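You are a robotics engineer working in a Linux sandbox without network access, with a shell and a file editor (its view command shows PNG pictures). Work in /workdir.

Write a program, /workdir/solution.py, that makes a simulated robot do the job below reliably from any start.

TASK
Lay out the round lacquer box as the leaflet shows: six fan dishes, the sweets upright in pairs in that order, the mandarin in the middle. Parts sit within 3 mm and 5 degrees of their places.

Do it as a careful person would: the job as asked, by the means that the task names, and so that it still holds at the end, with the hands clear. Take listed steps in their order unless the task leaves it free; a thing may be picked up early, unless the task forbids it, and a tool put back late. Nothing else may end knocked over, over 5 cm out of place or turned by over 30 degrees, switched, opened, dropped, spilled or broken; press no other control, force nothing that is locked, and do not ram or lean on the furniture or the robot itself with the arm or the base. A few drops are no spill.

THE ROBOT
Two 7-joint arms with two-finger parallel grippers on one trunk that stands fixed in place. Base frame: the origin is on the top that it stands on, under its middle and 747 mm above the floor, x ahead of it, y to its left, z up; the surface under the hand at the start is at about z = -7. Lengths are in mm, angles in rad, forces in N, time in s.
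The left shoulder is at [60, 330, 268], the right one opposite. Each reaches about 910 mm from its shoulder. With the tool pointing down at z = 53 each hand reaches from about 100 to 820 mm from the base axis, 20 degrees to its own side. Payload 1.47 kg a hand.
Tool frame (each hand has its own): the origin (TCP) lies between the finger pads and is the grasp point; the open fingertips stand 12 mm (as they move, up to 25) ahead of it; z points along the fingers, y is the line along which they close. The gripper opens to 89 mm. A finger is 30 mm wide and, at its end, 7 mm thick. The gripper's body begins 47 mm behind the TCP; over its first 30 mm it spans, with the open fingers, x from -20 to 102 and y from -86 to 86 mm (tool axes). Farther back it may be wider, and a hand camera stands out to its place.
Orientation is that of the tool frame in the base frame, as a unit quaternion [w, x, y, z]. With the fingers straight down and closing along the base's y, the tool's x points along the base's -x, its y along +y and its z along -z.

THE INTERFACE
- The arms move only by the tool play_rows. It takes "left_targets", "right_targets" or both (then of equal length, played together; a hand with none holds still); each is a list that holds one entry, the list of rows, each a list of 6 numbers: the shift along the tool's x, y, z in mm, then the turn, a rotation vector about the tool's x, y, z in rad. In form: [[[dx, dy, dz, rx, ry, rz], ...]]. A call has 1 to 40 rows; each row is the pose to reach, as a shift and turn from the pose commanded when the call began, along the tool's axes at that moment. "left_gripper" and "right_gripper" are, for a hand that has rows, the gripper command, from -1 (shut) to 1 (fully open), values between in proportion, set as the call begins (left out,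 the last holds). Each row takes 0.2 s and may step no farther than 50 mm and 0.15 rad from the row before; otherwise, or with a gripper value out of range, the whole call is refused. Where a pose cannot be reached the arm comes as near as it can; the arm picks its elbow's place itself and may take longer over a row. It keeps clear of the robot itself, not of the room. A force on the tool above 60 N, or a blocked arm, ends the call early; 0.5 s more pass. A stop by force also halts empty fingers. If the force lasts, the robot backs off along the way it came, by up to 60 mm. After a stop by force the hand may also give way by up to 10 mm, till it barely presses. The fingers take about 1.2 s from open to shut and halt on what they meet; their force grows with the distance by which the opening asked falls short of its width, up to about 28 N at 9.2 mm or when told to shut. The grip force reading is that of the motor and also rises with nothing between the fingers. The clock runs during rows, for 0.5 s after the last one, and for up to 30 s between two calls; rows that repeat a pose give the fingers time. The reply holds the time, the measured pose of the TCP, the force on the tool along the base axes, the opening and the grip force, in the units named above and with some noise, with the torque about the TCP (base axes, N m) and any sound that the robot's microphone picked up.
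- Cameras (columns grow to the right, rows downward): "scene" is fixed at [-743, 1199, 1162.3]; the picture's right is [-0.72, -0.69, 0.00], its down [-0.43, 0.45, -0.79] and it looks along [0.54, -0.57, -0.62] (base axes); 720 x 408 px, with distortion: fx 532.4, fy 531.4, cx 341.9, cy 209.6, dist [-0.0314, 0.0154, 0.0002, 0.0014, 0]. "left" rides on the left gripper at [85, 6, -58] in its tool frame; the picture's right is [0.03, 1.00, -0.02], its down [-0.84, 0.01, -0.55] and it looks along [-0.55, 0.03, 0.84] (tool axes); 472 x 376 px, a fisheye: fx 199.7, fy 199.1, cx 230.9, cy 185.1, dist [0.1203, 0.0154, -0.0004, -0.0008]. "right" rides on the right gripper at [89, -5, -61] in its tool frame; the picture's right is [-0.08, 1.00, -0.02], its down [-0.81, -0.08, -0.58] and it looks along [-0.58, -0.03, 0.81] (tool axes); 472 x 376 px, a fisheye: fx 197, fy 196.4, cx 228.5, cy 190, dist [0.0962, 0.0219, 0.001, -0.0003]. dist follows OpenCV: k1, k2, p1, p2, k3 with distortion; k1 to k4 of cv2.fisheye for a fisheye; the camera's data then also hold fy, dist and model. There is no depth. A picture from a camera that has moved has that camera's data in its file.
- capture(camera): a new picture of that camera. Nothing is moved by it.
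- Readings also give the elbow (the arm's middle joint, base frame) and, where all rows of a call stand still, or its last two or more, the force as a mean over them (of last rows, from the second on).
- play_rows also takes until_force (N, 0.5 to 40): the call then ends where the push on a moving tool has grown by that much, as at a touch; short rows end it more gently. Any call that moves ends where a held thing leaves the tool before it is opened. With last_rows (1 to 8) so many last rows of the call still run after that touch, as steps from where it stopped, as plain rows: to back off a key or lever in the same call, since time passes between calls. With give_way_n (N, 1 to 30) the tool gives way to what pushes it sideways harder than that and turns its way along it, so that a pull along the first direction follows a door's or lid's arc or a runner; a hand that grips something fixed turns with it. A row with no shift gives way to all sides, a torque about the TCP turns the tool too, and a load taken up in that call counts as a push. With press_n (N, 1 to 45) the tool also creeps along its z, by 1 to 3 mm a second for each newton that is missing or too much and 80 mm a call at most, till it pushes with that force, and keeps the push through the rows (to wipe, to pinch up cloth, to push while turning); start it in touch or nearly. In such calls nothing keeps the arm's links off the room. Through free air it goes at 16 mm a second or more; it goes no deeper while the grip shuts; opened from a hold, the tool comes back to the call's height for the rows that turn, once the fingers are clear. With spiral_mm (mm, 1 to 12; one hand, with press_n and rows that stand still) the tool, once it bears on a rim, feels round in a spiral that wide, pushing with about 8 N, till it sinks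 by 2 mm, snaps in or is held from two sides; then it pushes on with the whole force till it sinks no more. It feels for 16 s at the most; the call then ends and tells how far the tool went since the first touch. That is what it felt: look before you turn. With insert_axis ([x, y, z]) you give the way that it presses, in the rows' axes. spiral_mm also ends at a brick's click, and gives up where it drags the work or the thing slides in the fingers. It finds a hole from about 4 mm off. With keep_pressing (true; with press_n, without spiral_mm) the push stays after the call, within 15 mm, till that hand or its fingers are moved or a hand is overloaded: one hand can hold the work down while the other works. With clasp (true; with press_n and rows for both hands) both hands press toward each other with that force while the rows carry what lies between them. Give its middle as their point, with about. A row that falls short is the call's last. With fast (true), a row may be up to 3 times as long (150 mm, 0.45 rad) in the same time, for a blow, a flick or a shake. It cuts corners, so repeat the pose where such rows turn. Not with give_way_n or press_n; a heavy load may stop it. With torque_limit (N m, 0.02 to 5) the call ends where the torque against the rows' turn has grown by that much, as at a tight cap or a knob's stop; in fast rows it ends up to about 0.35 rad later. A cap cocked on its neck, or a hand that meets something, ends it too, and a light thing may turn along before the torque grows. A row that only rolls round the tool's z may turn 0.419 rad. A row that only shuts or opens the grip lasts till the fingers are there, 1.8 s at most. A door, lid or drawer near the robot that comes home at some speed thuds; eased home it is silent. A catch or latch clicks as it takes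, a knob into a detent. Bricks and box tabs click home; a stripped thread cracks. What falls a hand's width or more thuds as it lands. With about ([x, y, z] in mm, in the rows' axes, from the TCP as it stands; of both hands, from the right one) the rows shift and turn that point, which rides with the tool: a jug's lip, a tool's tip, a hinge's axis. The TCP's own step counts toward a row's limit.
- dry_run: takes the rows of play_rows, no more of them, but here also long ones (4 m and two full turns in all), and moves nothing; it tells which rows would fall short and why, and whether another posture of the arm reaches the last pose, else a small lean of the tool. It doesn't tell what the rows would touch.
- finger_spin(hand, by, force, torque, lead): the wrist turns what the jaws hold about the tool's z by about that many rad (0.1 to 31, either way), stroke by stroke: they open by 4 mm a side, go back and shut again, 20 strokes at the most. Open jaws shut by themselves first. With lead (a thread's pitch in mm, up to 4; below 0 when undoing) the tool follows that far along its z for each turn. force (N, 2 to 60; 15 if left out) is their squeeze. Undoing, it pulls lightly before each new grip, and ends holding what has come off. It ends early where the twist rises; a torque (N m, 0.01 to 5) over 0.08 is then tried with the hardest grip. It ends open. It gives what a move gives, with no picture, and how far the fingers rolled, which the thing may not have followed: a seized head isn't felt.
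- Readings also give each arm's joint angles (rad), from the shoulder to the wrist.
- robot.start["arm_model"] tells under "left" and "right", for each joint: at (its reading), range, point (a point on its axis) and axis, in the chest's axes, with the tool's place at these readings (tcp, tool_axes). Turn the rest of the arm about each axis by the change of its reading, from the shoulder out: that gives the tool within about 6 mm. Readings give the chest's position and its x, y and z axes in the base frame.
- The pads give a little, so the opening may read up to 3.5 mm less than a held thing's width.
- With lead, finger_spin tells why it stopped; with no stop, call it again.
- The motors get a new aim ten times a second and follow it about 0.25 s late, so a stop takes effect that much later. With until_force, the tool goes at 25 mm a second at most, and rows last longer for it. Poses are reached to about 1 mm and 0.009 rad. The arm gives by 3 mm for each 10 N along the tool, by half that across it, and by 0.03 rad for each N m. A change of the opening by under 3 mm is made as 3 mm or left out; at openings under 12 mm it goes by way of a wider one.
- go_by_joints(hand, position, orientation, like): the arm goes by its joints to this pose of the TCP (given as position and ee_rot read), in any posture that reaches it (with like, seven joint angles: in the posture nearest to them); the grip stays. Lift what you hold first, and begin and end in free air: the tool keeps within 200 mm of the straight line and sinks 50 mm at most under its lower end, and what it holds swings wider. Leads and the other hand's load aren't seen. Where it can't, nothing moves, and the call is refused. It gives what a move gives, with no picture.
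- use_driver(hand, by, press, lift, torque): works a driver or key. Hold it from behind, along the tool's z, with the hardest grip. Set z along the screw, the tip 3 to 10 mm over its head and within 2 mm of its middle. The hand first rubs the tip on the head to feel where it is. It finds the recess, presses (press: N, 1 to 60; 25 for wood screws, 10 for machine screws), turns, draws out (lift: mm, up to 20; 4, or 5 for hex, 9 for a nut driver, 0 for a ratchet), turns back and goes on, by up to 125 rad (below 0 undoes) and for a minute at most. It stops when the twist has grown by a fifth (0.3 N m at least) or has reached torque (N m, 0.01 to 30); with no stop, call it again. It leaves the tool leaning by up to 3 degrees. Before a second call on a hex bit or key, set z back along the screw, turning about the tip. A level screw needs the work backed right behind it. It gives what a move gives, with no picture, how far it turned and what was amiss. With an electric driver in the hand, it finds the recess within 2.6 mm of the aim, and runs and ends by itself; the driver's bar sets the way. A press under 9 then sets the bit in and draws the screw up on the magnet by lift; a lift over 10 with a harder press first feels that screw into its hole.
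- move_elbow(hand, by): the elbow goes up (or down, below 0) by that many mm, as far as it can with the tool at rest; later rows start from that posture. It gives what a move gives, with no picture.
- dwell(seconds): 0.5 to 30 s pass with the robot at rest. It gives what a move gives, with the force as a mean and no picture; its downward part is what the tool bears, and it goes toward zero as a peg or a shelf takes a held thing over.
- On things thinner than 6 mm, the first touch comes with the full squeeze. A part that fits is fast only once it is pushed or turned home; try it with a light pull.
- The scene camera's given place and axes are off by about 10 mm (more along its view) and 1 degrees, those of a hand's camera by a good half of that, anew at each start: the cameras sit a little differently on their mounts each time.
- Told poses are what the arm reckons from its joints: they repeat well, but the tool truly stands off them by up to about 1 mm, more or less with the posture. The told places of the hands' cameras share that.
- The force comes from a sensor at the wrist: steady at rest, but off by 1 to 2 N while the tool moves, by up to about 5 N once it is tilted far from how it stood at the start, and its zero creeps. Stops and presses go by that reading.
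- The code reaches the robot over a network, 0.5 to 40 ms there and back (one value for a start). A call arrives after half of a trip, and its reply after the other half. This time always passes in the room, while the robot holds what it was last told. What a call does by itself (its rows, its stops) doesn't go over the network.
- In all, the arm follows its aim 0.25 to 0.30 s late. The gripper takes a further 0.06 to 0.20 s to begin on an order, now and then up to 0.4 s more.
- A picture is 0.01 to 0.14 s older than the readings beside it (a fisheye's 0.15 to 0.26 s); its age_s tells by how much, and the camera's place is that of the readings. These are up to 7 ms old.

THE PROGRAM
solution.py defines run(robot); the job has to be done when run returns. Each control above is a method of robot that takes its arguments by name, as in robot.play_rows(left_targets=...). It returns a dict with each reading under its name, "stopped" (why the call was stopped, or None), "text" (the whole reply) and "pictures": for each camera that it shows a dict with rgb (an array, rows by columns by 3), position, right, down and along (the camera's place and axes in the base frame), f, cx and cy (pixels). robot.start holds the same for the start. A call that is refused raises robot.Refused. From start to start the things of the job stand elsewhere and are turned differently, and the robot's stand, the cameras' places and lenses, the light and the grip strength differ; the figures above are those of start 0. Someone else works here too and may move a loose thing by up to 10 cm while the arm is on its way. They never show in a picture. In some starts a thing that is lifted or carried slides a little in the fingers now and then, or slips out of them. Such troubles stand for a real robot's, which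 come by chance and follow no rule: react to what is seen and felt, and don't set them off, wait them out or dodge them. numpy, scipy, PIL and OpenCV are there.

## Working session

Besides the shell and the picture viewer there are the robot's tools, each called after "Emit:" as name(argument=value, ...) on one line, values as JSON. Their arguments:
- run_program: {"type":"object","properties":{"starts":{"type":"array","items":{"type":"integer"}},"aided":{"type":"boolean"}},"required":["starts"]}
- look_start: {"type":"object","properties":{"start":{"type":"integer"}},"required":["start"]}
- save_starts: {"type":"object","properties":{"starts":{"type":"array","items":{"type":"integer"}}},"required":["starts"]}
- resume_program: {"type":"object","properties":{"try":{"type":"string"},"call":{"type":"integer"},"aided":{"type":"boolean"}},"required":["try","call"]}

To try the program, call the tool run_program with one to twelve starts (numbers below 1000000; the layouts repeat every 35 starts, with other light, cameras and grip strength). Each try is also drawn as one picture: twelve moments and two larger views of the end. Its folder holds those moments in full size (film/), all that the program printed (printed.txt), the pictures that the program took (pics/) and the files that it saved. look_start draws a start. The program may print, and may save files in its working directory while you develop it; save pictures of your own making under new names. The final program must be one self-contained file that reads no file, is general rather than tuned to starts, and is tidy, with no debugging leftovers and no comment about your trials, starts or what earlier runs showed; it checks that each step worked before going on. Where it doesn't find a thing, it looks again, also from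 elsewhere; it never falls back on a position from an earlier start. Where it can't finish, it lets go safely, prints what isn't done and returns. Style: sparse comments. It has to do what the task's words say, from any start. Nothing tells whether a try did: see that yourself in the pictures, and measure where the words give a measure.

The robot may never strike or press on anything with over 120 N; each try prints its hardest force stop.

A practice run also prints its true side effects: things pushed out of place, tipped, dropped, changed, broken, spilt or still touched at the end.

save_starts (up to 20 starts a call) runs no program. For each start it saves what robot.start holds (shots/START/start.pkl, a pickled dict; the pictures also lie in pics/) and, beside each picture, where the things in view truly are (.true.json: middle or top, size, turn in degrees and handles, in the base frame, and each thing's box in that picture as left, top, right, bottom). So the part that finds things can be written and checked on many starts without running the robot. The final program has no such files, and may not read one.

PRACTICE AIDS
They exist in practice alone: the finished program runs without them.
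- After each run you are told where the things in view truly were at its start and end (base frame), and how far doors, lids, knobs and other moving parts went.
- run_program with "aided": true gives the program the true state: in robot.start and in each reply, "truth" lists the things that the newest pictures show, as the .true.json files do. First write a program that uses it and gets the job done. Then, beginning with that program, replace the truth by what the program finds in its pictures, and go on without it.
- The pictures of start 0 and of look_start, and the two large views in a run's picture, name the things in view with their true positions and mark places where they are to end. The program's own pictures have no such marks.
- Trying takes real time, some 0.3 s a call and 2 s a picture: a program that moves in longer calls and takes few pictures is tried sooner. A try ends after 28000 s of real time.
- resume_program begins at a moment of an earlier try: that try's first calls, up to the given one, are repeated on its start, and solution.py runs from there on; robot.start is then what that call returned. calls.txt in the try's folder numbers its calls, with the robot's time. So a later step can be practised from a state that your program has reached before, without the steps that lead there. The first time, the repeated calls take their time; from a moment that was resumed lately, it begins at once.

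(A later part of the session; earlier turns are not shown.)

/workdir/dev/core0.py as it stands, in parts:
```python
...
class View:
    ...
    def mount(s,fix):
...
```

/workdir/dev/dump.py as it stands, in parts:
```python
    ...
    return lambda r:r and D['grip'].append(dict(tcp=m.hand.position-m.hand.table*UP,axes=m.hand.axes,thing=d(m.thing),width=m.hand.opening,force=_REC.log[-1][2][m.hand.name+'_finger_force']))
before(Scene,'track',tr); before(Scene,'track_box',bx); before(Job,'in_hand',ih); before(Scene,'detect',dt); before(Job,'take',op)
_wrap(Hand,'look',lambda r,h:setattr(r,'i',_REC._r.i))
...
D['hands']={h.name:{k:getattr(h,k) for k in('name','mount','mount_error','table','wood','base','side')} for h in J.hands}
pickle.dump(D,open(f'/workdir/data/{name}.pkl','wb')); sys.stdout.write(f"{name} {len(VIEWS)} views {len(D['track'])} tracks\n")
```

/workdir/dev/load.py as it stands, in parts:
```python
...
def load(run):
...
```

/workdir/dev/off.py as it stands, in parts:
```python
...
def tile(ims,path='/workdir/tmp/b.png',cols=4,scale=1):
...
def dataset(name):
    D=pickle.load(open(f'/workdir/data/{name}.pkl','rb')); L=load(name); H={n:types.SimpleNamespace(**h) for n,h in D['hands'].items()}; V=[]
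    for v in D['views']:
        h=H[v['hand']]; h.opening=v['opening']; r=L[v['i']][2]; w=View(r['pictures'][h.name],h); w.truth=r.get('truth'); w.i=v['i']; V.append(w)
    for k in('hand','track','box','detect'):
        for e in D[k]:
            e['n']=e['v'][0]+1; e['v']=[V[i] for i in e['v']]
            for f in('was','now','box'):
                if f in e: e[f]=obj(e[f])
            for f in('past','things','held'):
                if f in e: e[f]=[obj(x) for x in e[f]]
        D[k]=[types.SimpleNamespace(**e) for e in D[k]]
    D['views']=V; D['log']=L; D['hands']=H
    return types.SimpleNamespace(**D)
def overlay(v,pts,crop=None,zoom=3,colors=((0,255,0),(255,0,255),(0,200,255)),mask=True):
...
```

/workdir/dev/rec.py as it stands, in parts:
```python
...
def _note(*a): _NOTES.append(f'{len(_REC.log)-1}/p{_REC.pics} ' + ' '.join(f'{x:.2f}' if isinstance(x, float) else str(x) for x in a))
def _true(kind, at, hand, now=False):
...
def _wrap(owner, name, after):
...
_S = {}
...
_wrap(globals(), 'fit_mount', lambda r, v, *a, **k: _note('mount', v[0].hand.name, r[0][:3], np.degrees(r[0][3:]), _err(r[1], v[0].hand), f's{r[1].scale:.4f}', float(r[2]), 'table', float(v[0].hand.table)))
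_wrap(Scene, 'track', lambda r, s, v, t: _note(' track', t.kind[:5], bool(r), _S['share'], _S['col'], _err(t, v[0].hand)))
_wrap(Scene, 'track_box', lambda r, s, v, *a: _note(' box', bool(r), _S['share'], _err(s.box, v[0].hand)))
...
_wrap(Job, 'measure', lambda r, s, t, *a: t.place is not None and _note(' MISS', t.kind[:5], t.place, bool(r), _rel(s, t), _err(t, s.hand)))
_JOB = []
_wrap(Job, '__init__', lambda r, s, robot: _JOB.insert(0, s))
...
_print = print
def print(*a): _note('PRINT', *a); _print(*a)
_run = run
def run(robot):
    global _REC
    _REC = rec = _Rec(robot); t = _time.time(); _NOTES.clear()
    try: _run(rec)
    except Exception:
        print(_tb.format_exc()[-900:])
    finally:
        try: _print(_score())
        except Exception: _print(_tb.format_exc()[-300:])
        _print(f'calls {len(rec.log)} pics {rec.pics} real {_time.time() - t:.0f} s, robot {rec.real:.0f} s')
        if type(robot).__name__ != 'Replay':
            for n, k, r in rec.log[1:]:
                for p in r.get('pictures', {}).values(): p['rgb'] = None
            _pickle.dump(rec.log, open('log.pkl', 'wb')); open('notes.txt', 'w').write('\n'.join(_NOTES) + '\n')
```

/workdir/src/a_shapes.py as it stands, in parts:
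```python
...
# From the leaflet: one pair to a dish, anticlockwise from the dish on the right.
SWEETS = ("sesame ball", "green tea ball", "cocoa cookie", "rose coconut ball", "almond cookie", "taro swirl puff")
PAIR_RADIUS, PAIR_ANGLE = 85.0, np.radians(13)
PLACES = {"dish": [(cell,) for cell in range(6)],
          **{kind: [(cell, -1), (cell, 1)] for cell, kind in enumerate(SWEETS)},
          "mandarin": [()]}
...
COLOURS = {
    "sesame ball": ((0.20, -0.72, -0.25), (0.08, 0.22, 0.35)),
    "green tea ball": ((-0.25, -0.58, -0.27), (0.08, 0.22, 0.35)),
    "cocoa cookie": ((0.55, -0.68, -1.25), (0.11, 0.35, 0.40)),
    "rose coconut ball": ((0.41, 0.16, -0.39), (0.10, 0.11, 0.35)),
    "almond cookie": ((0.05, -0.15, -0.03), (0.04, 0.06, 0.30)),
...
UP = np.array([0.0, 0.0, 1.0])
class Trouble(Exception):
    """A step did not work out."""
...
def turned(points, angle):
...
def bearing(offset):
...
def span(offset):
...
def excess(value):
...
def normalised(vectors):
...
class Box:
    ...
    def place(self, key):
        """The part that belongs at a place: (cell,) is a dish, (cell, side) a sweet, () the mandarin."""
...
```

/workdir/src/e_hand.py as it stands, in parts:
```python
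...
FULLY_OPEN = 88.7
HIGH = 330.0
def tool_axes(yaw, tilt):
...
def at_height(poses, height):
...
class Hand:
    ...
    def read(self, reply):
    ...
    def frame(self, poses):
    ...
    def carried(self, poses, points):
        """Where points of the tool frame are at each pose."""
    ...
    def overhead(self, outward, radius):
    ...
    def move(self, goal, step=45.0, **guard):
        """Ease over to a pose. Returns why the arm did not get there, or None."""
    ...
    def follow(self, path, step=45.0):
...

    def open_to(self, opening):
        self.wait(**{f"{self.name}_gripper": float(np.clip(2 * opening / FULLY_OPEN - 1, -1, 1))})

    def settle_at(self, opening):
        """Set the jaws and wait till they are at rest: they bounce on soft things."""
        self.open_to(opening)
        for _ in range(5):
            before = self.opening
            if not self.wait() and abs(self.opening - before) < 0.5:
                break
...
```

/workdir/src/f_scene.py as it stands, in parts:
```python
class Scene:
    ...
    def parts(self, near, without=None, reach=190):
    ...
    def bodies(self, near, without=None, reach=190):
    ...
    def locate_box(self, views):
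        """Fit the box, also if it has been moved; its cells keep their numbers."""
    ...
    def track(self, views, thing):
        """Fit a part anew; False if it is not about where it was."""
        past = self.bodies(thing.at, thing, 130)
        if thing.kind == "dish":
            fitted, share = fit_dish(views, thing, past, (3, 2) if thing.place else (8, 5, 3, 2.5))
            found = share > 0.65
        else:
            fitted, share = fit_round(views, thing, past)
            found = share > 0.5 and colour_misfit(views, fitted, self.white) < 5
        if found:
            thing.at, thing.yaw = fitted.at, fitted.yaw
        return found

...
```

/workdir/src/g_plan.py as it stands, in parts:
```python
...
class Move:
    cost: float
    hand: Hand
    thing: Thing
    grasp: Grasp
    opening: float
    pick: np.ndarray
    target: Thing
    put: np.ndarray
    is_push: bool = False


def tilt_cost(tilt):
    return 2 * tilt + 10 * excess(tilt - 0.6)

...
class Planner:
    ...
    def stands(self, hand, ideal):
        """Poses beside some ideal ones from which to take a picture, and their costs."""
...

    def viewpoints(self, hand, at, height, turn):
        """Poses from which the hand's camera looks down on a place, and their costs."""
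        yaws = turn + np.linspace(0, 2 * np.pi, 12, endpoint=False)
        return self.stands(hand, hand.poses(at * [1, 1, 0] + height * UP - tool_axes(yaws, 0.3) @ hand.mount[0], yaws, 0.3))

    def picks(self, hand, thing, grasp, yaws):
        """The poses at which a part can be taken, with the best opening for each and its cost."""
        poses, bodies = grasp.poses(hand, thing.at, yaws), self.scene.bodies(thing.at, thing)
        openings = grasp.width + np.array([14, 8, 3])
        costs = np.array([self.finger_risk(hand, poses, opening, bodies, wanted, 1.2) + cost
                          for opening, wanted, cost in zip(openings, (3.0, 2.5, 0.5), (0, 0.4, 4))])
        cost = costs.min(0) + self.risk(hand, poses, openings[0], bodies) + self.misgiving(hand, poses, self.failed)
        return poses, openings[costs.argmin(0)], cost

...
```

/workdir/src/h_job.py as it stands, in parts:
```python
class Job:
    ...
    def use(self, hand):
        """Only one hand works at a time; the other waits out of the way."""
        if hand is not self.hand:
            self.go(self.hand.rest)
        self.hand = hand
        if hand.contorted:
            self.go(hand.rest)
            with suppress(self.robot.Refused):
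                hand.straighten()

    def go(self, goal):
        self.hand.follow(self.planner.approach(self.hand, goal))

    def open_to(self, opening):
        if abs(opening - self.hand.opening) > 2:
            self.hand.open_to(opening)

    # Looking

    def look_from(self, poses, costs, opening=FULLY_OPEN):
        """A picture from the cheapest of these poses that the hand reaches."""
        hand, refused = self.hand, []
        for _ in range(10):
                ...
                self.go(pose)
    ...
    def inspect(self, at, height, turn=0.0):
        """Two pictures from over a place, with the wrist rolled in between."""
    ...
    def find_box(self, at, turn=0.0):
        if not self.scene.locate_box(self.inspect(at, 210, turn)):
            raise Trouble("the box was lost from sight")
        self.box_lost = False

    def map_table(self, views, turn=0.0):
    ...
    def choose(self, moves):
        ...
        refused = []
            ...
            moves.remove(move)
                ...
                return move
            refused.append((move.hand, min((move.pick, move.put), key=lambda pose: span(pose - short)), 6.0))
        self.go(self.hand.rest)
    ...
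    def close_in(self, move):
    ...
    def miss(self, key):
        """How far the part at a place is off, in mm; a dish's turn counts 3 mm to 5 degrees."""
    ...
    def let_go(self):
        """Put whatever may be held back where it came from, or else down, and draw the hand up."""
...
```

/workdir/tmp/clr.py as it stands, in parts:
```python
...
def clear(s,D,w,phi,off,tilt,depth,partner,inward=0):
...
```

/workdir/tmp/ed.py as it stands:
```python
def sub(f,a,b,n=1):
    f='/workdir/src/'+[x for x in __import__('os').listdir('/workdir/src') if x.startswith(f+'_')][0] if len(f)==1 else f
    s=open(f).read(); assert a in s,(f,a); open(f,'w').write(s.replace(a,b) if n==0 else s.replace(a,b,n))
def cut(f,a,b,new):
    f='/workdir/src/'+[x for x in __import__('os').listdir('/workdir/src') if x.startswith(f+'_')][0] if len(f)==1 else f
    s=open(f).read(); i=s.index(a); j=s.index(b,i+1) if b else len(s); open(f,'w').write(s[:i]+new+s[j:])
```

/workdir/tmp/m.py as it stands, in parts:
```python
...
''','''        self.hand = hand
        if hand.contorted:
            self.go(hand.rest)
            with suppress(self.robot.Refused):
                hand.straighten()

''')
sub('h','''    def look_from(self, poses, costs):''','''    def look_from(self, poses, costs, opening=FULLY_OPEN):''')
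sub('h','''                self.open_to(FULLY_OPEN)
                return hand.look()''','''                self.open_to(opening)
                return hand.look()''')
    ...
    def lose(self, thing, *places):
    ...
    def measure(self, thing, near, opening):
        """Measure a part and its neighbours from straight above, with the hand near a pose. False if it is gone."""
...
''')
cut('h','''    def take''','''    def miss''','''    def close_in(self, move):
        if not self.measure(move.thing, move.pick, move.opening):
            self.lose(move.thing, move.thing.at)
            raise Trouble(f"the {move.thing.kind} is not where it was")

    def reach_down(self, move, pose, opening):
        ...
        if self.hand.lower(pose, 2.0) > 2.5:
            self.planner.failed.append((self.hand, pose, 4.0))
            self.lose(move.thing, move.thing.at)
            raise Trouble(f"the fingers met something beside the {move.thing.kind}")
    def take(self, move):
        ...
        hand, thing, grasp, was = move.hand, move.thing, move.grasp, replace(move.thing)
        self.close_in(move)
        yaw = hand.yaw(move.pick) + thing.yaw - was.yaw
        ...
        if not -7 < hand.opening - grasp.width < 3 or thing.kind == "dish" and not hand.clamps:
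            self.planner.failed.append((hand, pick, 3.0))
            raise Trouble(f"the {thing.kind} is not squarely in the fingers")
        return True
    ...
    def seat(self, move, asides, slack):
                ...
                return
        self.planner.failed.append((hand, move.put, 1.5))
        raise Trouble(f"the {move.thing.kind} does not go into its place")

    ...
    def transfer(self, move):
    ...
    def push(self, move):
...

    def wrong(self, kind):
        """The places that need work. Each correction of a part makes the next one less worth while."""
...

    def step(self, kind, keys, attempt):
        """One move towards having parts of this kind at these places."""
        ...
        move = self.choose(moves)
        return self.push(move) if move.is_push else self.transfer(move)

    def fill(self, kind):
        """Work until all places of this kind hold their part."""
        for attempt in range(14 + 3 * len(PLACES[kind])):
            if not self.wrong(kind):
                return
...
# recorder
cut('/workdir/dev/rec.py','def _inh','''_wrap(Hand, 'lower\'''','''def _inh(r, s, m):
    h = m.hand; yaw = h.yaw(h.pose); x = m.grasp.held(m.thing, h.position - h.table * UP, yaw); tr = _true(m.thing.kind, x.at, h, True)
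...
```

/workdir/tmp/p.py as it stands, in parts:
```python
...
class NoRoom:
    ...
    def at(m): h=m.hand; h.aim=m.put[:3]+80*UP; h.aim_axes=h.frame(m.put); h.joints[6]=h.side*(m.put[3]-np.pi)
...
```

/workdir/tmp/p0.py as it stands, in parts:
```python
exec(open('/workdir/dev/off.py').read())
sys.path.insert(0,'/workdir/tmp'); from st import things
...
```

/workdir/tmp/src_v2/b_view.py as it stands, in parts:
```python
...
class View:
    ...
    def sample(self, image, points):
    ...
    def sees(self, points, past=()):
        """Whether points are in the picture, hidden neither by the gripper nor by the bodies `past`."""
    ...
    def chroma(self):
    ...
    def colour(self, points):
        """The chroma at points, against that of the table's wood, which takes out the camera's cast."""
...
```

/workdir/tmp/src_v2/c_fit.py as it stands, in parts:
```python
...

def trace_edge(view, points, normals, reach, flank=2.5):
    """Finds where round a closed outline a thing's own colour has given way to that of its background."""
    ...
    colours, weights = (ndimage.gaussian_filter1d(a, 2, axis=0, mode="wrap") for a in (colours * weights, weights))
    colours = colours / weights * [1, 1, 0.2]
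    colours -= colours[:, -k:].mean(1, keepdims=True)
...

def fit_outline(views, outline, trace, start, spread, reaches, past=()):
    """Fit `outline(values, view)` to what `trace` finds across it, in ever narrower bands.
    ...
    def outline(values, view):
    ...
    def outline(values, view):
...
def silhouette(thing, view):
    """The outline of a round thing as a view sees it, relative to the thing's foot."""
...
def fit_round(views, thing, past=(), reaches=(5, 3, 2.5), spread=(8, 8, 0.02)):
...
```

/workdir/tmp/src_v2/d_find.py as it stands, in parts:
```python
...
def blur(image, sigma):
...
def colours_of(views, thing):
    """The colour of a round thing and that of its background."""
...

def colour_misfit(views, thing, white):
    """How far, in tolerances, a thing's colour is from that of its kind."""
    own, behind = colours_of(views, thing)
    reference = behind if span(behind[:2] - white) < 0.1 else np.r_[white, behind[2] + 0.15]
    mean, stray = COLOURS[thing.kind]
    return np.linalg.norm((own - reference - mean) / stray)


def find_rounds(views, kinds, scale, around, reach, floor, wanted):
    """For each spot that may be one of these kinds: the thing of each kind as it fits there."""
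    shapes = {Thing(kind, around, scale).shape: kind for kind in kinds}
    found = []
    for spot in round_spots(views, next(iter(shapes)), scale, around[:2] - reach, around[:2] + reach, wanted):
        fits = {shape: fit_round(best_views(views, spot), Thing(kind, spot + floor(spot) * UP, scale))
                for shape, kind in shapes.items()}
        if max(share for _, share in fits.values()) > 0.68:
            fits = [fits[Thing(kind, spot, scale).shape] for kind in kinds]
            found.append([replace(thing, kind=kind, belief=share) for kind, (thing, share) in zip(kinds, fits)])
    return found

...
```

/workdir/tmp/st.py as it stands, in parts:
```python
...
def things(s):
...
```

```bash
cd /workdir && sed -i "s/ before(Job,'in_hand',ih);//" dev/dump.py && export OMP_NUM_THREADS=1 && time (ls runs | grep ^024 | xargs -P2 -n1 python dev/dump.py 2>&1 | tail -8)
cat > tmp/k3.py <<'E'
exec(open('/workdir/dev/off.py').read())
import collections
R=collections.defaultdict(list)
for name in sorted(f[:-4] for a in sys.argv[1:] for f in os.listdir('/workdir/data') if f.startswith(a)):
    D=dataset(name); white=D.track[-1].white
    for e in D.box:
        v=e.v[-1]
        if len(e.v)>1 or e.held or v.position[2]>200: continue
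        placed={t.place:t for t in e.things}
        for c in range(6):
            for s in (-1,1):
                t=e.now.place((c,s))
                if (c,) in placed and (c,s) not in placed and span(t.at-v.position)<50:
                    t.kind='almond cookie'; f,sh=fit_round([v],t,[e.now]+e.things); own,beh=colours_of([v],f); R['fake'].append((sh,colour_misfit([v],f,white),*(own-beh)))
    for e in D.track:
        if e.was.kind=='almond cookie' and e.was.place and e.v[0].position[2]<200:
            f,sh=fit_round(e.v,e.was,e.past); own,beh=colours_of(e.v,f); R['true'].append((sh,colour_misfit(e.v,f,white),*(own-beh)))
for k,a in R.items():
    a=np.array(a); print(k,len(a)); print(np.percentile(a,[0,2,10,50,90,98,100],axis=0).T)
E
python tmp/k3.py 024
```

```text
024_start0 113 views 166 tracks
024_start1 116 views 140 tracks
024_start4 150 views 245 tracks
024_start7 115 views 212 tracks
fake 174
[[ 0.21  0.25  0.38  0.55  0.71  0.88  0.95]
 [ 1.56  1.67  2.53  3.25  3.99  4.61  5.65]
 [-0.1  -0.05 -0.04 -0.01  0.01  0.02  0.04]
 [-0.05 -0.03 -0.01  0.02  0.05  0.07  0.1 ]
 [-0.2  -0.15 -0.08  0.03  0.18  0.23  0.29]]
true 58
[[ 0.7   0.71  0.78  0.89  1.    1.    1.  ]
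 [ 0.64  0.67  0.82  1.45  2.71  3.39  3.62]
 [-0.05 -0.03 -0.    0.04  0.07  0.07  0.07]
 [-0.17 -0.16 -0.13 -0.1  -0.03 -0.    0.01]
 [ 0.1   0.1   0.12  0.3   0.53  0.64  0.7 ]]
real	2m2.178s
user	3m30.360s
sys	0m2.365s
```

```bash
cd /workdir && cat > tmp/k3.py <<'E'
exec(open('/workdir/dev/off.py').read())
import collections
R=collections.defaultdict(list); I=collections.defaultdict(list)
def feat(key,V,t,past,white):
    f,sh=fit_round(V,t,past); v=V[-1]; p,n,_=silhouette(f,v); p=p+f.at; seen=v.sees(p+2*n,past)
    if seen.sum()<20: return
    d=(v.colour(p-2*n)-v.colour(p+2*n))[seen]; m=np.median(d,0); w=np.array([1,1,0.4])
    mid=p.mean(0); ins=(mid+np.linspace(0.1,0.8,8)[:,None,None]*(p-mid)).reshape(-1,3); hp=v.sample(v.chroma[...,2]-blur(v.chroma[...,2],2),ins)
    R[key].append((sh,colour_misfit(V,f,white),*m,np.percentile((d*w)@normalised(m*w),25),np.percentile(d@[1,-1,0.4],25),np.median(d@[1,-1,0.4]),np.median(np.abs(hp))*10)); I[key].append(overlay(v,[p[::3]],120,2,mask=False))
for name in sorted(f[:-4] for a in sys.argv[1:] for f in os.listdir('/workdir/data') if f.startswith(a)):
    D=dataset(name); white=D.track[-1].white
    for e in D.box[::2]:
        v=e.v[-1]
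        if len(e.v)>1 or e.held or v.position[2]>200: continue
        placed={t.place:t for t in e.things}
        for c in range(6):
            for s in (-1,1):
                t=e.now.place((c,s))
                if (c,) in placed and (c,s) not in placed and span(t.at-v.position)<50:
                    t.kind='almond cookie'; feat('fake',[v],t,[e.now]+e.things,white)
    for e in D.track:
        if e.was.kind=='almond cookie' and e.v[0].position[2]<200: feat('true' if e.was.place else 'tray',e.v,e.was,e.past,white)
for k,a in R.items():
    a=np.array(a); print(k,len(a)); print(np.percentile(a,[0,3,10,50,90,97,100],axis=0).T)
o=lambda k,s:[I[k][i] for i in np.argsort(s*np.array(R[k])[:,7])[:10]]
tile(o('fake',-1)+o('true',1)+o('tray',1),cols=10)
E
OMP_NUM_THREADS=1 python tmp/k3.py 024
```

```text
fake 51
[[ 0.24  0.3   0.4   0.55  0.74  0.85  0.9 ]
 [ 1.56  2.36  2.91  3.48  4.38  4.71  5.65]
 [-0.02 -0.01 -0.01 -0.    0.    0.01  0.02]
 [-0.01 -0.01 -0.    0.    0.01  0.01  0.02]
 [-0.07  0.03  0.04  0.08  0.11  0.14  0.21]
 [-0.01 -0.01 -0.    0.01  0.03  0.04  0.05]
 [-0.09 -0.02 -0.01  0.01  0.02  0.03  0.04]
 [-0.07 -0.    0.01  0.03  0.05  0.06  0.07]
 [ 0.03  0.03  0.03  0.05  0.07  0.11  0.18]]
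tray 19
[[ 0.86  0.89  0.92  1.    1.    1.    1.  ]
 [ 0.36  0.37  0.4   0.61  1.26  2.1   2.57]
 [ 0.    0.    0.02  0.04  0.07  0.08  0.09]
 [-0.18 -0.17 -0.16 -0.15 -0.1  -0.09 -0.08]
 [-0.29 -0.19 -0.08  0.01  0.15  0.45  0.74]
 [ 0.06  0.06  0.08  0.13  0.15  0.18  0.2 ]
 [ 0.01  0.02  0.04  0.12  0.19  0.25  0.3 ]
 [ 0.11  0.13  0.15  0.2   0.24  0.3   0.37]
 [ 0.1   0.1   0.13  0.19  0.21  0.22  0.23]]
true 58
[[ 0.7   0.72  0.78  0.89  1.    1.    1.  ]
 [ 0.64  0.68  0.82  1.45  2.71  3.3   3.62]
 [-0.05 -0.02  0.01  0.05  0.08  0.12  0.16]
 [-0.17 -0.15 -0.13 -0.11 -0.07  0.    0.02]
 [ 0.31  0.33  0.38  0.47  0.74  0.83  0.85]
 [ 0.11  0.12  0.14  0.18  0.27  0.31  0.32]
 [ 0.07  0.11  0.2   0.28  0.33  0.38  0.47]
 [ 0.11  0.17  0.25  0.34  0.42  0.55  0.66]
 [ 0.08  0.09  0.11  0.14  0.21  0.22  0.23]]
```

View /workdir/tmp/b.png

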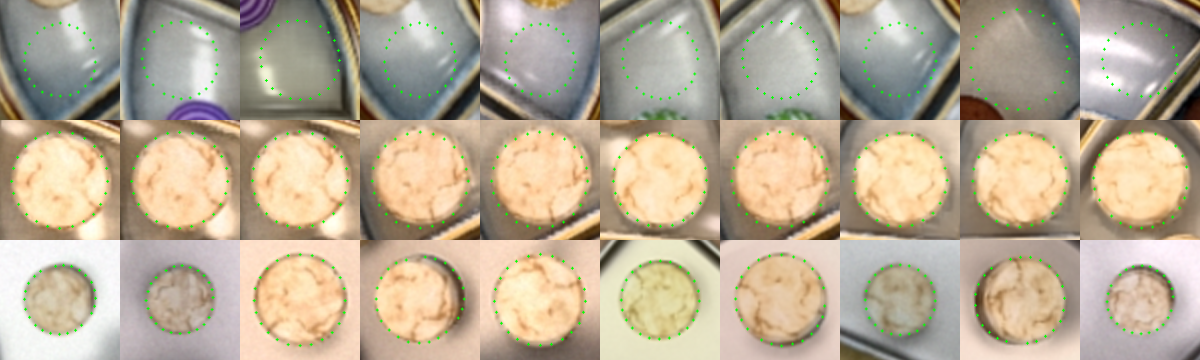

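```bash
cd /workdir && cat > tmp/k4.py <<'E'
exec(open('/workdir/dev/off.py').read())
import collections,inspect
src=open('/workdir/src/c_fit.py').read(); te=src[src.index('def trace_edge'):src.index('def fit_outline')]
opts={'.2':te,'.5':te.replace('[1, 1, 0.2]','[1,1,.5]'),'1':te.replace('[1, 1, 0.2]','[1,1,1]'),'.5f1.5':te.replace('[1, 1, 0.2]','[1,1,.5]').replace('flank=2.5','flank=1.5')}
R=collections.defaultdict(list)
for name in sorted(f[:-4] for a in sys.argv[1:] for f in os.listdir('/workdir/data') if f.startswith(a)):
    D=dataset(name)
    for e in D.track:
        if e.was.kind in SWEETS and e.was.place and e.v[0].position[2]<200 and e.true and span(e.true[0]-e.was.at)<6 and span(e.v[0].position-e.was.at)<50:
            for o,code in opts.items():
                exec(code); f,sh=fit_round(e.v,e.was,e.past); R[e.was.kind[:3],o].append((*turned(f.at-e.true[0],-bearing(f.at-e.box.at))[:2],sh))
for k in SWEETS[:5]:
    print(k[:3],len(R[k[:3],'.2']),*[f'{o}: m{np.mean(R[k[:3],o],0)[:2]} rms{np.sqrt((np.array(R[k[:3],o])[:,:2]**2).sum(1).mean()):.2f} sh{np.min(R[k[:3],o],0)[2]:.2f}' for o in opts])
E
OMP_NUM_THREADS=1 python tmp/k4.py 024; for r in 0 4; do ./nt 024_start$r | grep -E "PLAN|PUSH|MISS" | grep -v dish | awk '{ if($2=="MISS"){ $1="";$2="";$3="";$4="";$5="";$6=""; sub(/E.*/,""); gsub(/ +/," "); printf "%s", $0} else if ($2=="PLAN") printf "\n%s %s",$3,$4; else printf "P" }' | cut -c1-200; done
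```

```text
ses 48 .2: m[-0.05 -0.22] rms1.06 sh0.67 .5: m[-0.04 -0.25] rms0.96 sh0.67 1: m[-0.02 -0.26] rms0.90 sh0.78 .5f1.5: m[-0.04 -0.23] rms0.95 sh0.69
gre 44 .2: m[-0.38  0.09] rms1.39 sh0.65 .5: m[-0.39  0.14] rms1.35 sh0.71 1: m[-0.35  0.12] rms1.25 sh0.72 .5f1.5: m[-0.41  0.12] rms1.37 sh0.76
coc 44 .2: m[0.15 0.64] rms1.13 sh0.93 .5: m[0.16 0.65] rms1.14 sh0.85 1: m[0.18 0.72] rms1.24 sh0.75 .5f1.5: m[0.17 0.65] rms1.13 sh0.86
ros 39 .2: m[0.5  0.05] rms1.00 sh0.86 .5: m[0.51 0.04] rms1.00 sh0.87 1: m[0.56 0.03] rms1.00 sh0.79 .5f1.5: m[0.51 0.04] rms0.98 sh0.90
alm 26 .2: m[ 0.95 -0.37] rms1.25 sh0.71 .5: m[ 1.03 -0.57] rms1.48 sh0.72 1: m[ 1.12 -0.58] rms1.62 sh0.68 .5f1.5: m[ 0.94 -0.56] rms1.36 sh0.71

sesam left [-1.7 -1.1] P [-1.7 -1.]  [-0. 0.6] 
sesam right [-0.8 -0.1] 
green right [-0.2 0.4] 
green right [-0.7 0.9] P [-0.5 0.] 
cocoa right [-1.5 0.4] P [-1.5 0.1]  [-0.4 0.] 
cocoa left
cocoa left [-2.6 -0.2] P [-2.6 -0.3]  [-1.2 -0.] 
rose right
rose right [-1.5 0.5] P [-1.1 0.4]  [1. -0.2] 
rose right [-1.3 0.] P [0.9 0.3] 
almon right [-2.2 0.9]P [-1.9 1.2] [0.1 0.8]
almon right [-1.9 -0.6] P [-1.8 0.1]  [0.3 -0.3] 
taro right [-1.9 -1.5]P [-1.7 -1.6] [1.5 0.9]P [1.5 0.8] [-0.6 -0.6]
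taro left
taro left [-1.4 0.2]P [-1.7 0.3] [1.4 -0.1]
manda left -0.2]

sesam left [-1.6 -0.]
sesam left [-0.3 3.2] P [-0.7 3.1]  [-0.7 1.] 
sesam right [-1.9 0.2] P [-1.7 0.3]  [0.4 0.2] P [-0.9 1.5]  [-0.6 -0.3] 
green right [-3. -0.9] P [-2.7 -0.8]  [-1.1 -0.2] 
green right [-2.6 0.3] P [-2.4 0.1]  [-1.1 -0.3] 
cocoa right [-2.2 0.1] P [-2.2 -0.]  [-1.3 -0.] 
cocoa left [-2.1 0.6] P [-2.3 0.5]  [-1.3 -0.2] P [-1.4 -0.2]  [0.4 -0.1] 
rose right [-0.5 -0.2] 
rose right [-3. -0.3] P [-3. -0.4]  [0.9 0.6] 
almon right [-3.1 -0.9]P [-3.1 -0.8] [-1.5 -2.]P [-1.4 -1.8] [-0.4 -1.7]
almon right [-2.9 -1.3]  [-0.4 -1.4]P [-2.9 -1.4]  [0.1 -1.6] P [-0. -1.7]  [-0.6 -0.6] 
taro right [-2.9 0.7]P [-2.9 0.8] [1.3 -0.7]
taro right [-2.1 -0.2]P [-2.2 -0.2] [0.4 0.2]
manda right 0.6]
manda left 0.6]
manda right
manda left
```

```bash
cd /workdir && for d in runs/01[6-7]* runs/02[0-4]*; do [ -f $d/notes.txt ] && echo -n "$(basename $d | cut -c1-3,9-):" && grep -E " mount " $d/notes.txt | awk 'NR%3==0' | grep -oE "[-0-9.]+deg" | tr -d 'deg' | tr '\n' ',' && grep -E " box True" $d/notes.txt | grep -oE "[-0-9.]+deg" | tr -d 'deg' | awk '{a[NR]=$1} END{printf "%s,%s,%s  ",a[2],a[12],a[NR]}'; done; python - <<'E'
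import json
j=json.load(open('/workdir/shots/4/pics/000_left.true.json')); j=j if isinstance(j,list) else j['things']
print([t for t in j if 'box' in t['name']])
E
```

```text
016t36:-0.1,-0.3,,,  016t37:0.3,0.1,,,  016t38:-0.5,-0.4,,,  016t39:0.1,0.6,,,  016t40:-0.0,0.2,,,  016t41:-0.3,-0.3,,,  016t43:0.1,-0.0,,,  016t45:-0.1,0.0,,,  016t46:0.4,1.3,,,  016t48:0.4,,,  016t49:0.6,0.5,,,  016t50:0.3,,,  017t47:-0.3,0.6,0.5,-0.0,0.2  017t51:0.5,0.3,0.2,-0.4,-0.4  017t70:0.3,0.3,0.5,-0.1,-0.5  017t71:0.2,0.3,0.1,0.2,0.4  017t74:0.6,0.7,1.0,-0.0,1.0  017t75:-0.2,0.1,0.1,0.4,0.1  020t0:0.1,0.3,,,  020t71:0.4,0.2,,,  020t75:0.1,0.3,,,  021t0:-0.0,0.3,,,  021t12:-0.2,-0.3,,,  021t71:0.3,0.2,,,  021t75:,,  022t15:-18.6,-0.3,,,  022t28:0.6,0.1,,,  022t30:-4.1,0.3,0.2,,,  022t4:0.9,0.7,,,  023t0:0.2,0.3,,,  023t12:0.1,0.1,,,  023t15:-0.1,-0.1,,,  023t28:-0.4,0.1,,,  023t30:10.5,0.4,0.1,,,  023t32:0.4,0.8,,,  023t4:0.7,-0.1,,,  023t9:-0.4,0.4,,,  024t0:0.2,0.2,0.4,0.2,0.4  024t1:0.3,0.4,0.6,0.7,0.7  024t4:0.7,0.6,1.0,0.9,0.9  024t7:0.1,-0.2,-0.3,-0.3,-0.0  [{'name': 'round lacquer box', 'centre': [353.0, 191.0, 1.0], 'size': [223.0, 223.0, 18.0], 'yaw': -86.0, 'tilt': 0, 'foot_top_z': [-8.0, 10.0], 'box': [20, 41, 136, 173]}]
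```

```bash
cd /workdir && python - <<'E'
import pickle,sys,re,glob,collections
sys.path.insert(0,'tmp'); from st import things
print([(s,t['name'],t['tilt']) for s in range(35) for t in things(s) if t.get('tilt') and 'leaflet' not in t['name']])
L=pickle.load(open('runs/024_start1/log.pkl','rb'))
for i in (556,636): print([l for l in L[i][2]['text'].split('\n') if not re.match('(left|right)_|chest|clock',l)])
L=pickle.load(open('runs/024_start0/log.pkl','rb'))
print([l for l in L[689][2]['text'].split('\n') if not re.match('(left|right)_|chest|clock',l)])
for i,(n,k,r) in enumerate(L):
    if n=='go_by_joints': h=k['hand']; print(L[i-1][2][h+'_joint angles'],r[h+'_joint angles'],r['clock']-L[i-1][2]['clock'],[l for l in r['text'].split('\n') if not re.match('(left|right)_|chest|clock',l)])
E
cat dev/kin0.py | head -50
```

```text
[]
['left hand out of reach, approached as far as the arm can: row 4 (row 4: the arm would meet the other arm; short by 25.0 mm and 0.0 rad)', "left joints allow a turn about the tool's z of: [3.665, 0.0]"]
["right hand out of reach, approached as far as the arm can: row 7 (row 7: the arm would meet the robot's body; short by 3.0 mm and 0.017 rad)", "right joints allow a turn about the tool's z of: [0.175, 0.0]"]
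["left joints allow a turn about the tool's z of: [4.887, -2.443]"]
[-1.717, -0.541, 0.494, 2.276, 0.321, 1.119, -0.269] [-1.018, -0.473, -0.068, 2.292, -0.038, 1.072, 0.033] 1.5 []
[-2.815, 1.037, 2.257, 2.208, -0.904, 1.518, 0.74] [-1.014, -0.471, -0.072, 2.288, -0.038, 1.073, 0.03] 3.7000000000000455 []
[-0.768, -0.494, -0.272, 2.29, -0.164, 1.082, 0.138] [-0.988, -0.475, -0.093, 2.29, -0.054, 1.073, 0.047] 1.0 []
import numpy as np
from scipy.spatial.transform import Rotation as Rot
class Kin:
    def __init__(s,start,h):
        m=start['arm_model'][h]; s.at=np.array(m['at']); s.rng=np.array(m['range'])
        o=np.array(start['chest position']); 
        s.pt=np.array(m['point'])+o; s.ax=np.array(m['axis']); s.ax/=np.linalg.norm(s.ax,axis=1)[:,None]
        s.tcp=np.array(m['tcp'])+o; s.R=np.array(m['tool_axes']).T
    def fk(s,q):
        R=np.eye(3);t=np.zeros(3);P=[];A=[]
        for i in range(7):
            P.append(R@s.pt[i]+t);A.append(R@s.ax[i])
            Q=Rot.from_rotvec(s.ax[i]*(q[i]-s.at[i])).as_matrix()
            t=t+R@(s.pt[i]-Q@s.pt[i]);R=R@Q
        return R@s.tcp+t,R@s.R,np.array(P),np.array(A)
    def ik(s,p,R,q,n=100):
        q=np.array(q,float)
        for _ in range(n):
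            a,B,P,A=s.fk(q)
            e=np.r_[(p-a)/300,Rot.from_matrix(R@B.T).as_rotvec()]
            if np.linalg.norm(e)<1e-4: return q,True
            J=np.vstack([np.cross(A,a-P).T/300,A.T])
            d=J.T@np.linalg.solve(J@J.T+1e-4*np.eye(6),e)
            q=np.clip(q+d*min(1,0.3/abs(d).max()),s.rng[:,0],s.rng[:,1])
        return q,False
```

```bash
cd /workdir && python - <<'E'
import sys; sys.path.insert(0,'tmp')
from ed import *
cut('g',"    def viewpoints(","    def picks(",'''    def viewpoints(self, hand, at, height, turn):
        """Poses from which the hand's camera looks down on a place, past the fingers, and their costs."""
        yaws = turn + np.linspace(0, 2 * np.pi, 12, endpoint=False)
        ideal = hand.poses(at * [1, 1, 0] + height * UP - tool_axes(yaws, 0.3) @ hand.mount[0], yaws, 0.3)
        poses, costs = self.stands(hand, ideal)
        sights = normalised(at - hand.carried(poses, hand.mount[0][None])[:, 0])
        low_in_picture = (sights * (hand.frame(poses) @ hand.mount[1][:, 1])).sum(1)
        return poses, costs + (excess(low_in_picture + 0.1) / 0.06) ** 2

''')
cut('d',"def colour_misfit(","def find_rounds(",'''def colour_misfit(views, thing, white):
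    """How far, in tolerances, a thing's colour is from that of its kind."""
    (own, behind), (mean, stray) = colours_of(views, thing), COLOURS[thing.kind]
    if span(behind[:2] - white) > 0.1:
        behind = np.r_[white, behind[2] + 0.15 if span(behind) < 0.3 else own[2] - mean[2]]
    return np.linalg.norm((own - behind - mean) / stray)


def contrast(views, thing):
    """The step in colour across a round thing's outline."""
    steps = [np.zeros((1, 3))]
    for view in views:
        points, normals, _ = silhouette(thing, view)
        inner, outer = thing.at + points - 2 * normals, thing.at + points + 2 * normals
        steps.append((view.colour(inner) - view.colour(outer))[view.sees(outer)])
    return np.linalg.norm(np.median(np.concatenate(steps), 0) * [1, 1, 0.4])


''')
sub('f',"found = share > 0.5 and colour_misfit(views, fitted, self.white) < 5","found = share > 0.58 and contrast(views, fitted) > 0.085 and colour_misfit(views, fitted, self.white) < 6")
cut('h',"        if hand.contorted:","    def go(",'''        if hand.contorted:
            self.straighten()

    def straighten(self):
        self.go(self.hand.overhead(-0.5, 360))
        with suppress(self.robot.Refused):
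            self.hand.straighten()

''')
cut('h',"    def open_to(","    # Looking",'''    def open_to(self, opening):
        """The jaws do not move by less than 3 mm, so small changes go by way of a wider opening."""
        change = opening - self.hand.opening
        if 0.8 < change < 3 and opening < FULLY_OPEN:
            self.hand.settle_at(opening + 5)
        if not -1.5 < change < 0.8:
            self.hand.open_to(opening)

''')
sub('h',"""        self.go(self.hand.rest)
        for hand in self.hands:
            hand.straighten()
        raise Trouble("no grasp is in reach")""","""        self.planner.failed = self.planner.failed + refused if refused else []
        self.straighten()
        raise Trouble("no grasp is in reach")""")
sub('h',"""    def close_in(self, move):
        if not self.measure(move.thing, move.pick, move.opening):
            self.lose(move.thing, move.thing.at)
            raise Trouble(f"the {move.thing.kind} is not where it was")""","""    def close_in(self, thing, near, opening):
        if not self.measure(thing, near, opening):
            self.lose(thing, thing.at)
            raise Trouble(f"the {thing.kind} is not where it was")""")
sub('h',"self.close_in(move)","self.close_in(thing, move.pick, move.opening)")
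sub('h',"self.close_in(move)","self.close_in(sweet, move.pick, move.opening)",0)
sub('h',"            self.planner.failed.append((self.hand, pose, 4.0))\n","")
sub('h',"            self.planner.failed.append((hand, pick, 3.0))\n","")
sub('h',"        self.planner.failed.append((hand, move.put, 1.5))\n","")
cut('h',"    def wrong(","    def step(",'''    def wrong(self, kind, slack):
        """The places that need work. Each correction of a part makes the next one less worth while."""
        tolerance = max(slack, 2.2 if kind == "dish" else 1.6 if kind == "mandarin" else 1.2)
        return [key for key in PLACES[kind] if not self.scene.placed(key)
                or self.miss(key) > tolerance + 0.35 * self.scene.placed(key).corrections]

''')
sub('h',"        return self.push(move) if move.is_push else self.transfer(move)\n","""        try:
            return self.push(move) if move.is_push else self.transfer(move)
        except self.troubles:
            planner.failed.append((move.hand, move.end_near(move.hand.pose), 3.0))
            raise
""")
sub('h',"min((move.pick, move.put), key=lambda pose: span(pose - short))","move.end_near(short)")
sub('g',"    is_push: bool = False\n","""    is_push: bool = False

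    def end_near(self, pose):
        return min(self.pick, self.put, key=lambda end: span(end - pose))
""")
cut('h',"    def fill(","def run(robot)",'''    def succeeds(self, action, *arguments):
        try:
            action(*arguments)
            return True
        except self.troubles as trouble:
            print(f"Trying again: {trouble}")
            self.let_go()
            return False

    def fill(self, kind, slack=0.0):
        """Work until all places of this kind hold their part."""
        for attempt in range(14 + 3 * len(PLACES[kind])):
            if self.wrong(kind, slack):
                self.succeeds(self.step, kind, self.wrong(kind, slack), attempt)
        if not all(map(self.scene.placed, PLACES[kind])):
            raise Trouble(f"a {kind} could not be placed")

    def review(self):
        """Look over the whole box, then closely at each part that seems to be off."""
        scene, views = self.scene, self.find_box(self.scene.box.at)
        placed = sorted((thing for thing in scene.things if thing.place is not None), key=lambda thing: len(thing.place))
        for thing in [thing for thing in placed if not scene.track(views, thing) or self.miss(thing.place) > 2]:
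            thing.corrections = 0
            self.succeeds(self.close_in, thing, self.hand.pose, FULLY_OPEN)

    def lay_out(self):
        for hand in self.hands:
            hand.follow([at_height(hand.pose, HIGH), hand.rest])
        if not any(self.succeeds(self.prepare, attempt) for attempt in range(5)):
            raise Trouble("the set was not found")
        for kind in PLACES:
            self.fill(kind)
        self.succeeds(self.review)
        for kind in PLACES:
            self.fill(kind, slack=2.5)


''')
sub('h',"""        if not self.scene.locate_box(self.inspect(at, 210, turn)):
            raise Trouble("the box was lost from sight")
        self.box_lost = False
""","""        views = self.inspect(at, 210, turn)
        if not self.scene.locate_box(views):
            raise Trouble("the box was lost from sight")
        self.box_lost = False
        return views
""")
# recorder: dataset hooks
sub('/workdir/dev/rec.py',"_JOB = []",'''_wrap(globals(), 'contrast', lambda r, *a, **k: _S.update(con=float(r)))
_D = dict(hand=[], track=[], box=[], detect=[], views=[])
def _d(t): return None if t is None else dict(vars(t), cls=type(t).__name__, at=t.at.copy())
def _before(owner, n, fn):
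    f = getattr(owner, n)
    def g(*a, **k):
        e = fn(*a, **k); r = f(*a, **k); e and e(r); return r
    setattr(owner, n, g)
def _tr(s, V, t, *a):
    _S.update(col='', con='')
    e = dict(v=[v.k for v in V], was=_d(t), past=[_d(b) for b in s.bodies(t.at, t, 130)], true=_true(t.kind, t.at, V[0].hand), white=s.white, box=_d(s.box), id=id(t)); _D['track'].append(e)
    return lambda r: e.update(now=_d(t), ok=r)
def _bx(s, V, held=()):
    e = dict(v=[v.k for v in V], was=_d(s.box), things=[_d(b) for b in s.parts(s.box.at)], held=[_d(h) for h in held], true=_true('lacquer', s.box.at, V[0].hand)); _D['box'].append(e)
    return lambda r: e.update(now=_d(s.box), ok=r)
_before(Scene, 'track', _tr); _before(Scene, 'track_box', _bx)
_before(Scene, 'detect', lambda s, V, kind, around, reach: _D['detect'].append(dict(v=[v.k for v in V], kind=kind, around=around, reach=reach, box=_d(s.box), things=[_d(t) for t in s.things], white=s.white, past=[_d(s.tray)])))
def _lk(r, h): r.k = len(_D['views']); _D['views'].append(dict(i=len(_REC.log) - 1, hand=h.name, opening=r.opening))
_wrap(Hand, 'look', _lk)
_JOB = []''')
sub('/workdir/dev/rec.py',"_S['share'], _S['col'], _err","_S['share'], _S['col'], _S['con'], _err")
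sub('/workdir/dev/rec.py',"            _pickle.dump(rec.log","""            _D['hands'] = {h.name: {k: getattr(h, k) for k in ('name', 'mount', 'mount_error', 'table', 'wood', 'base', 'side')} for h in _JOB[0].hands}
            _pickle.dump(_D, open('data.pkl', 'wb'))
            _pickle.dump(rec.log""")
sub('/workdir/dev/off.py',"open(f'/workdir/data/{name}.pkl','rb')","open(f'/workdir/data/{name}.pkl' if os.path.exists(f'/workdir/data/{name}.pkl') else f'/workdir/runs/{name}/data.pkl','rb')")
sub('/workdir/dev/rec.py',"def print(*a): _note('PRINT', *a); _print(*a)","def print(*a):\n    _note('PRINT', *a); _S['n'] = _S.get('n', 0) + 1\n    if _S['n'] < 7 or not a[0].startswith('Trying'): _print(a[0].replace('Trying again: ', '')[-700:])")
sub('/workdir/dev/rec.py',"_NOTES.clear()","_NOTES.clear(); _S.clear(); [v.clear() for v in _D.values()]")
E
cat >> dev/off.py <<'E'
def runs(*a): return sorted(f for x in a for f in os.listdir('/workdir/runs') if f==x or f.startswith(x) and '_' not in x)
E
./mk; (OMP_NUM_THREADS=1 nohup python tmp/p.py $(seq 0 34) > tmp/p_all.txt 2>&1 &)
```

```text
1848 solution.py
```

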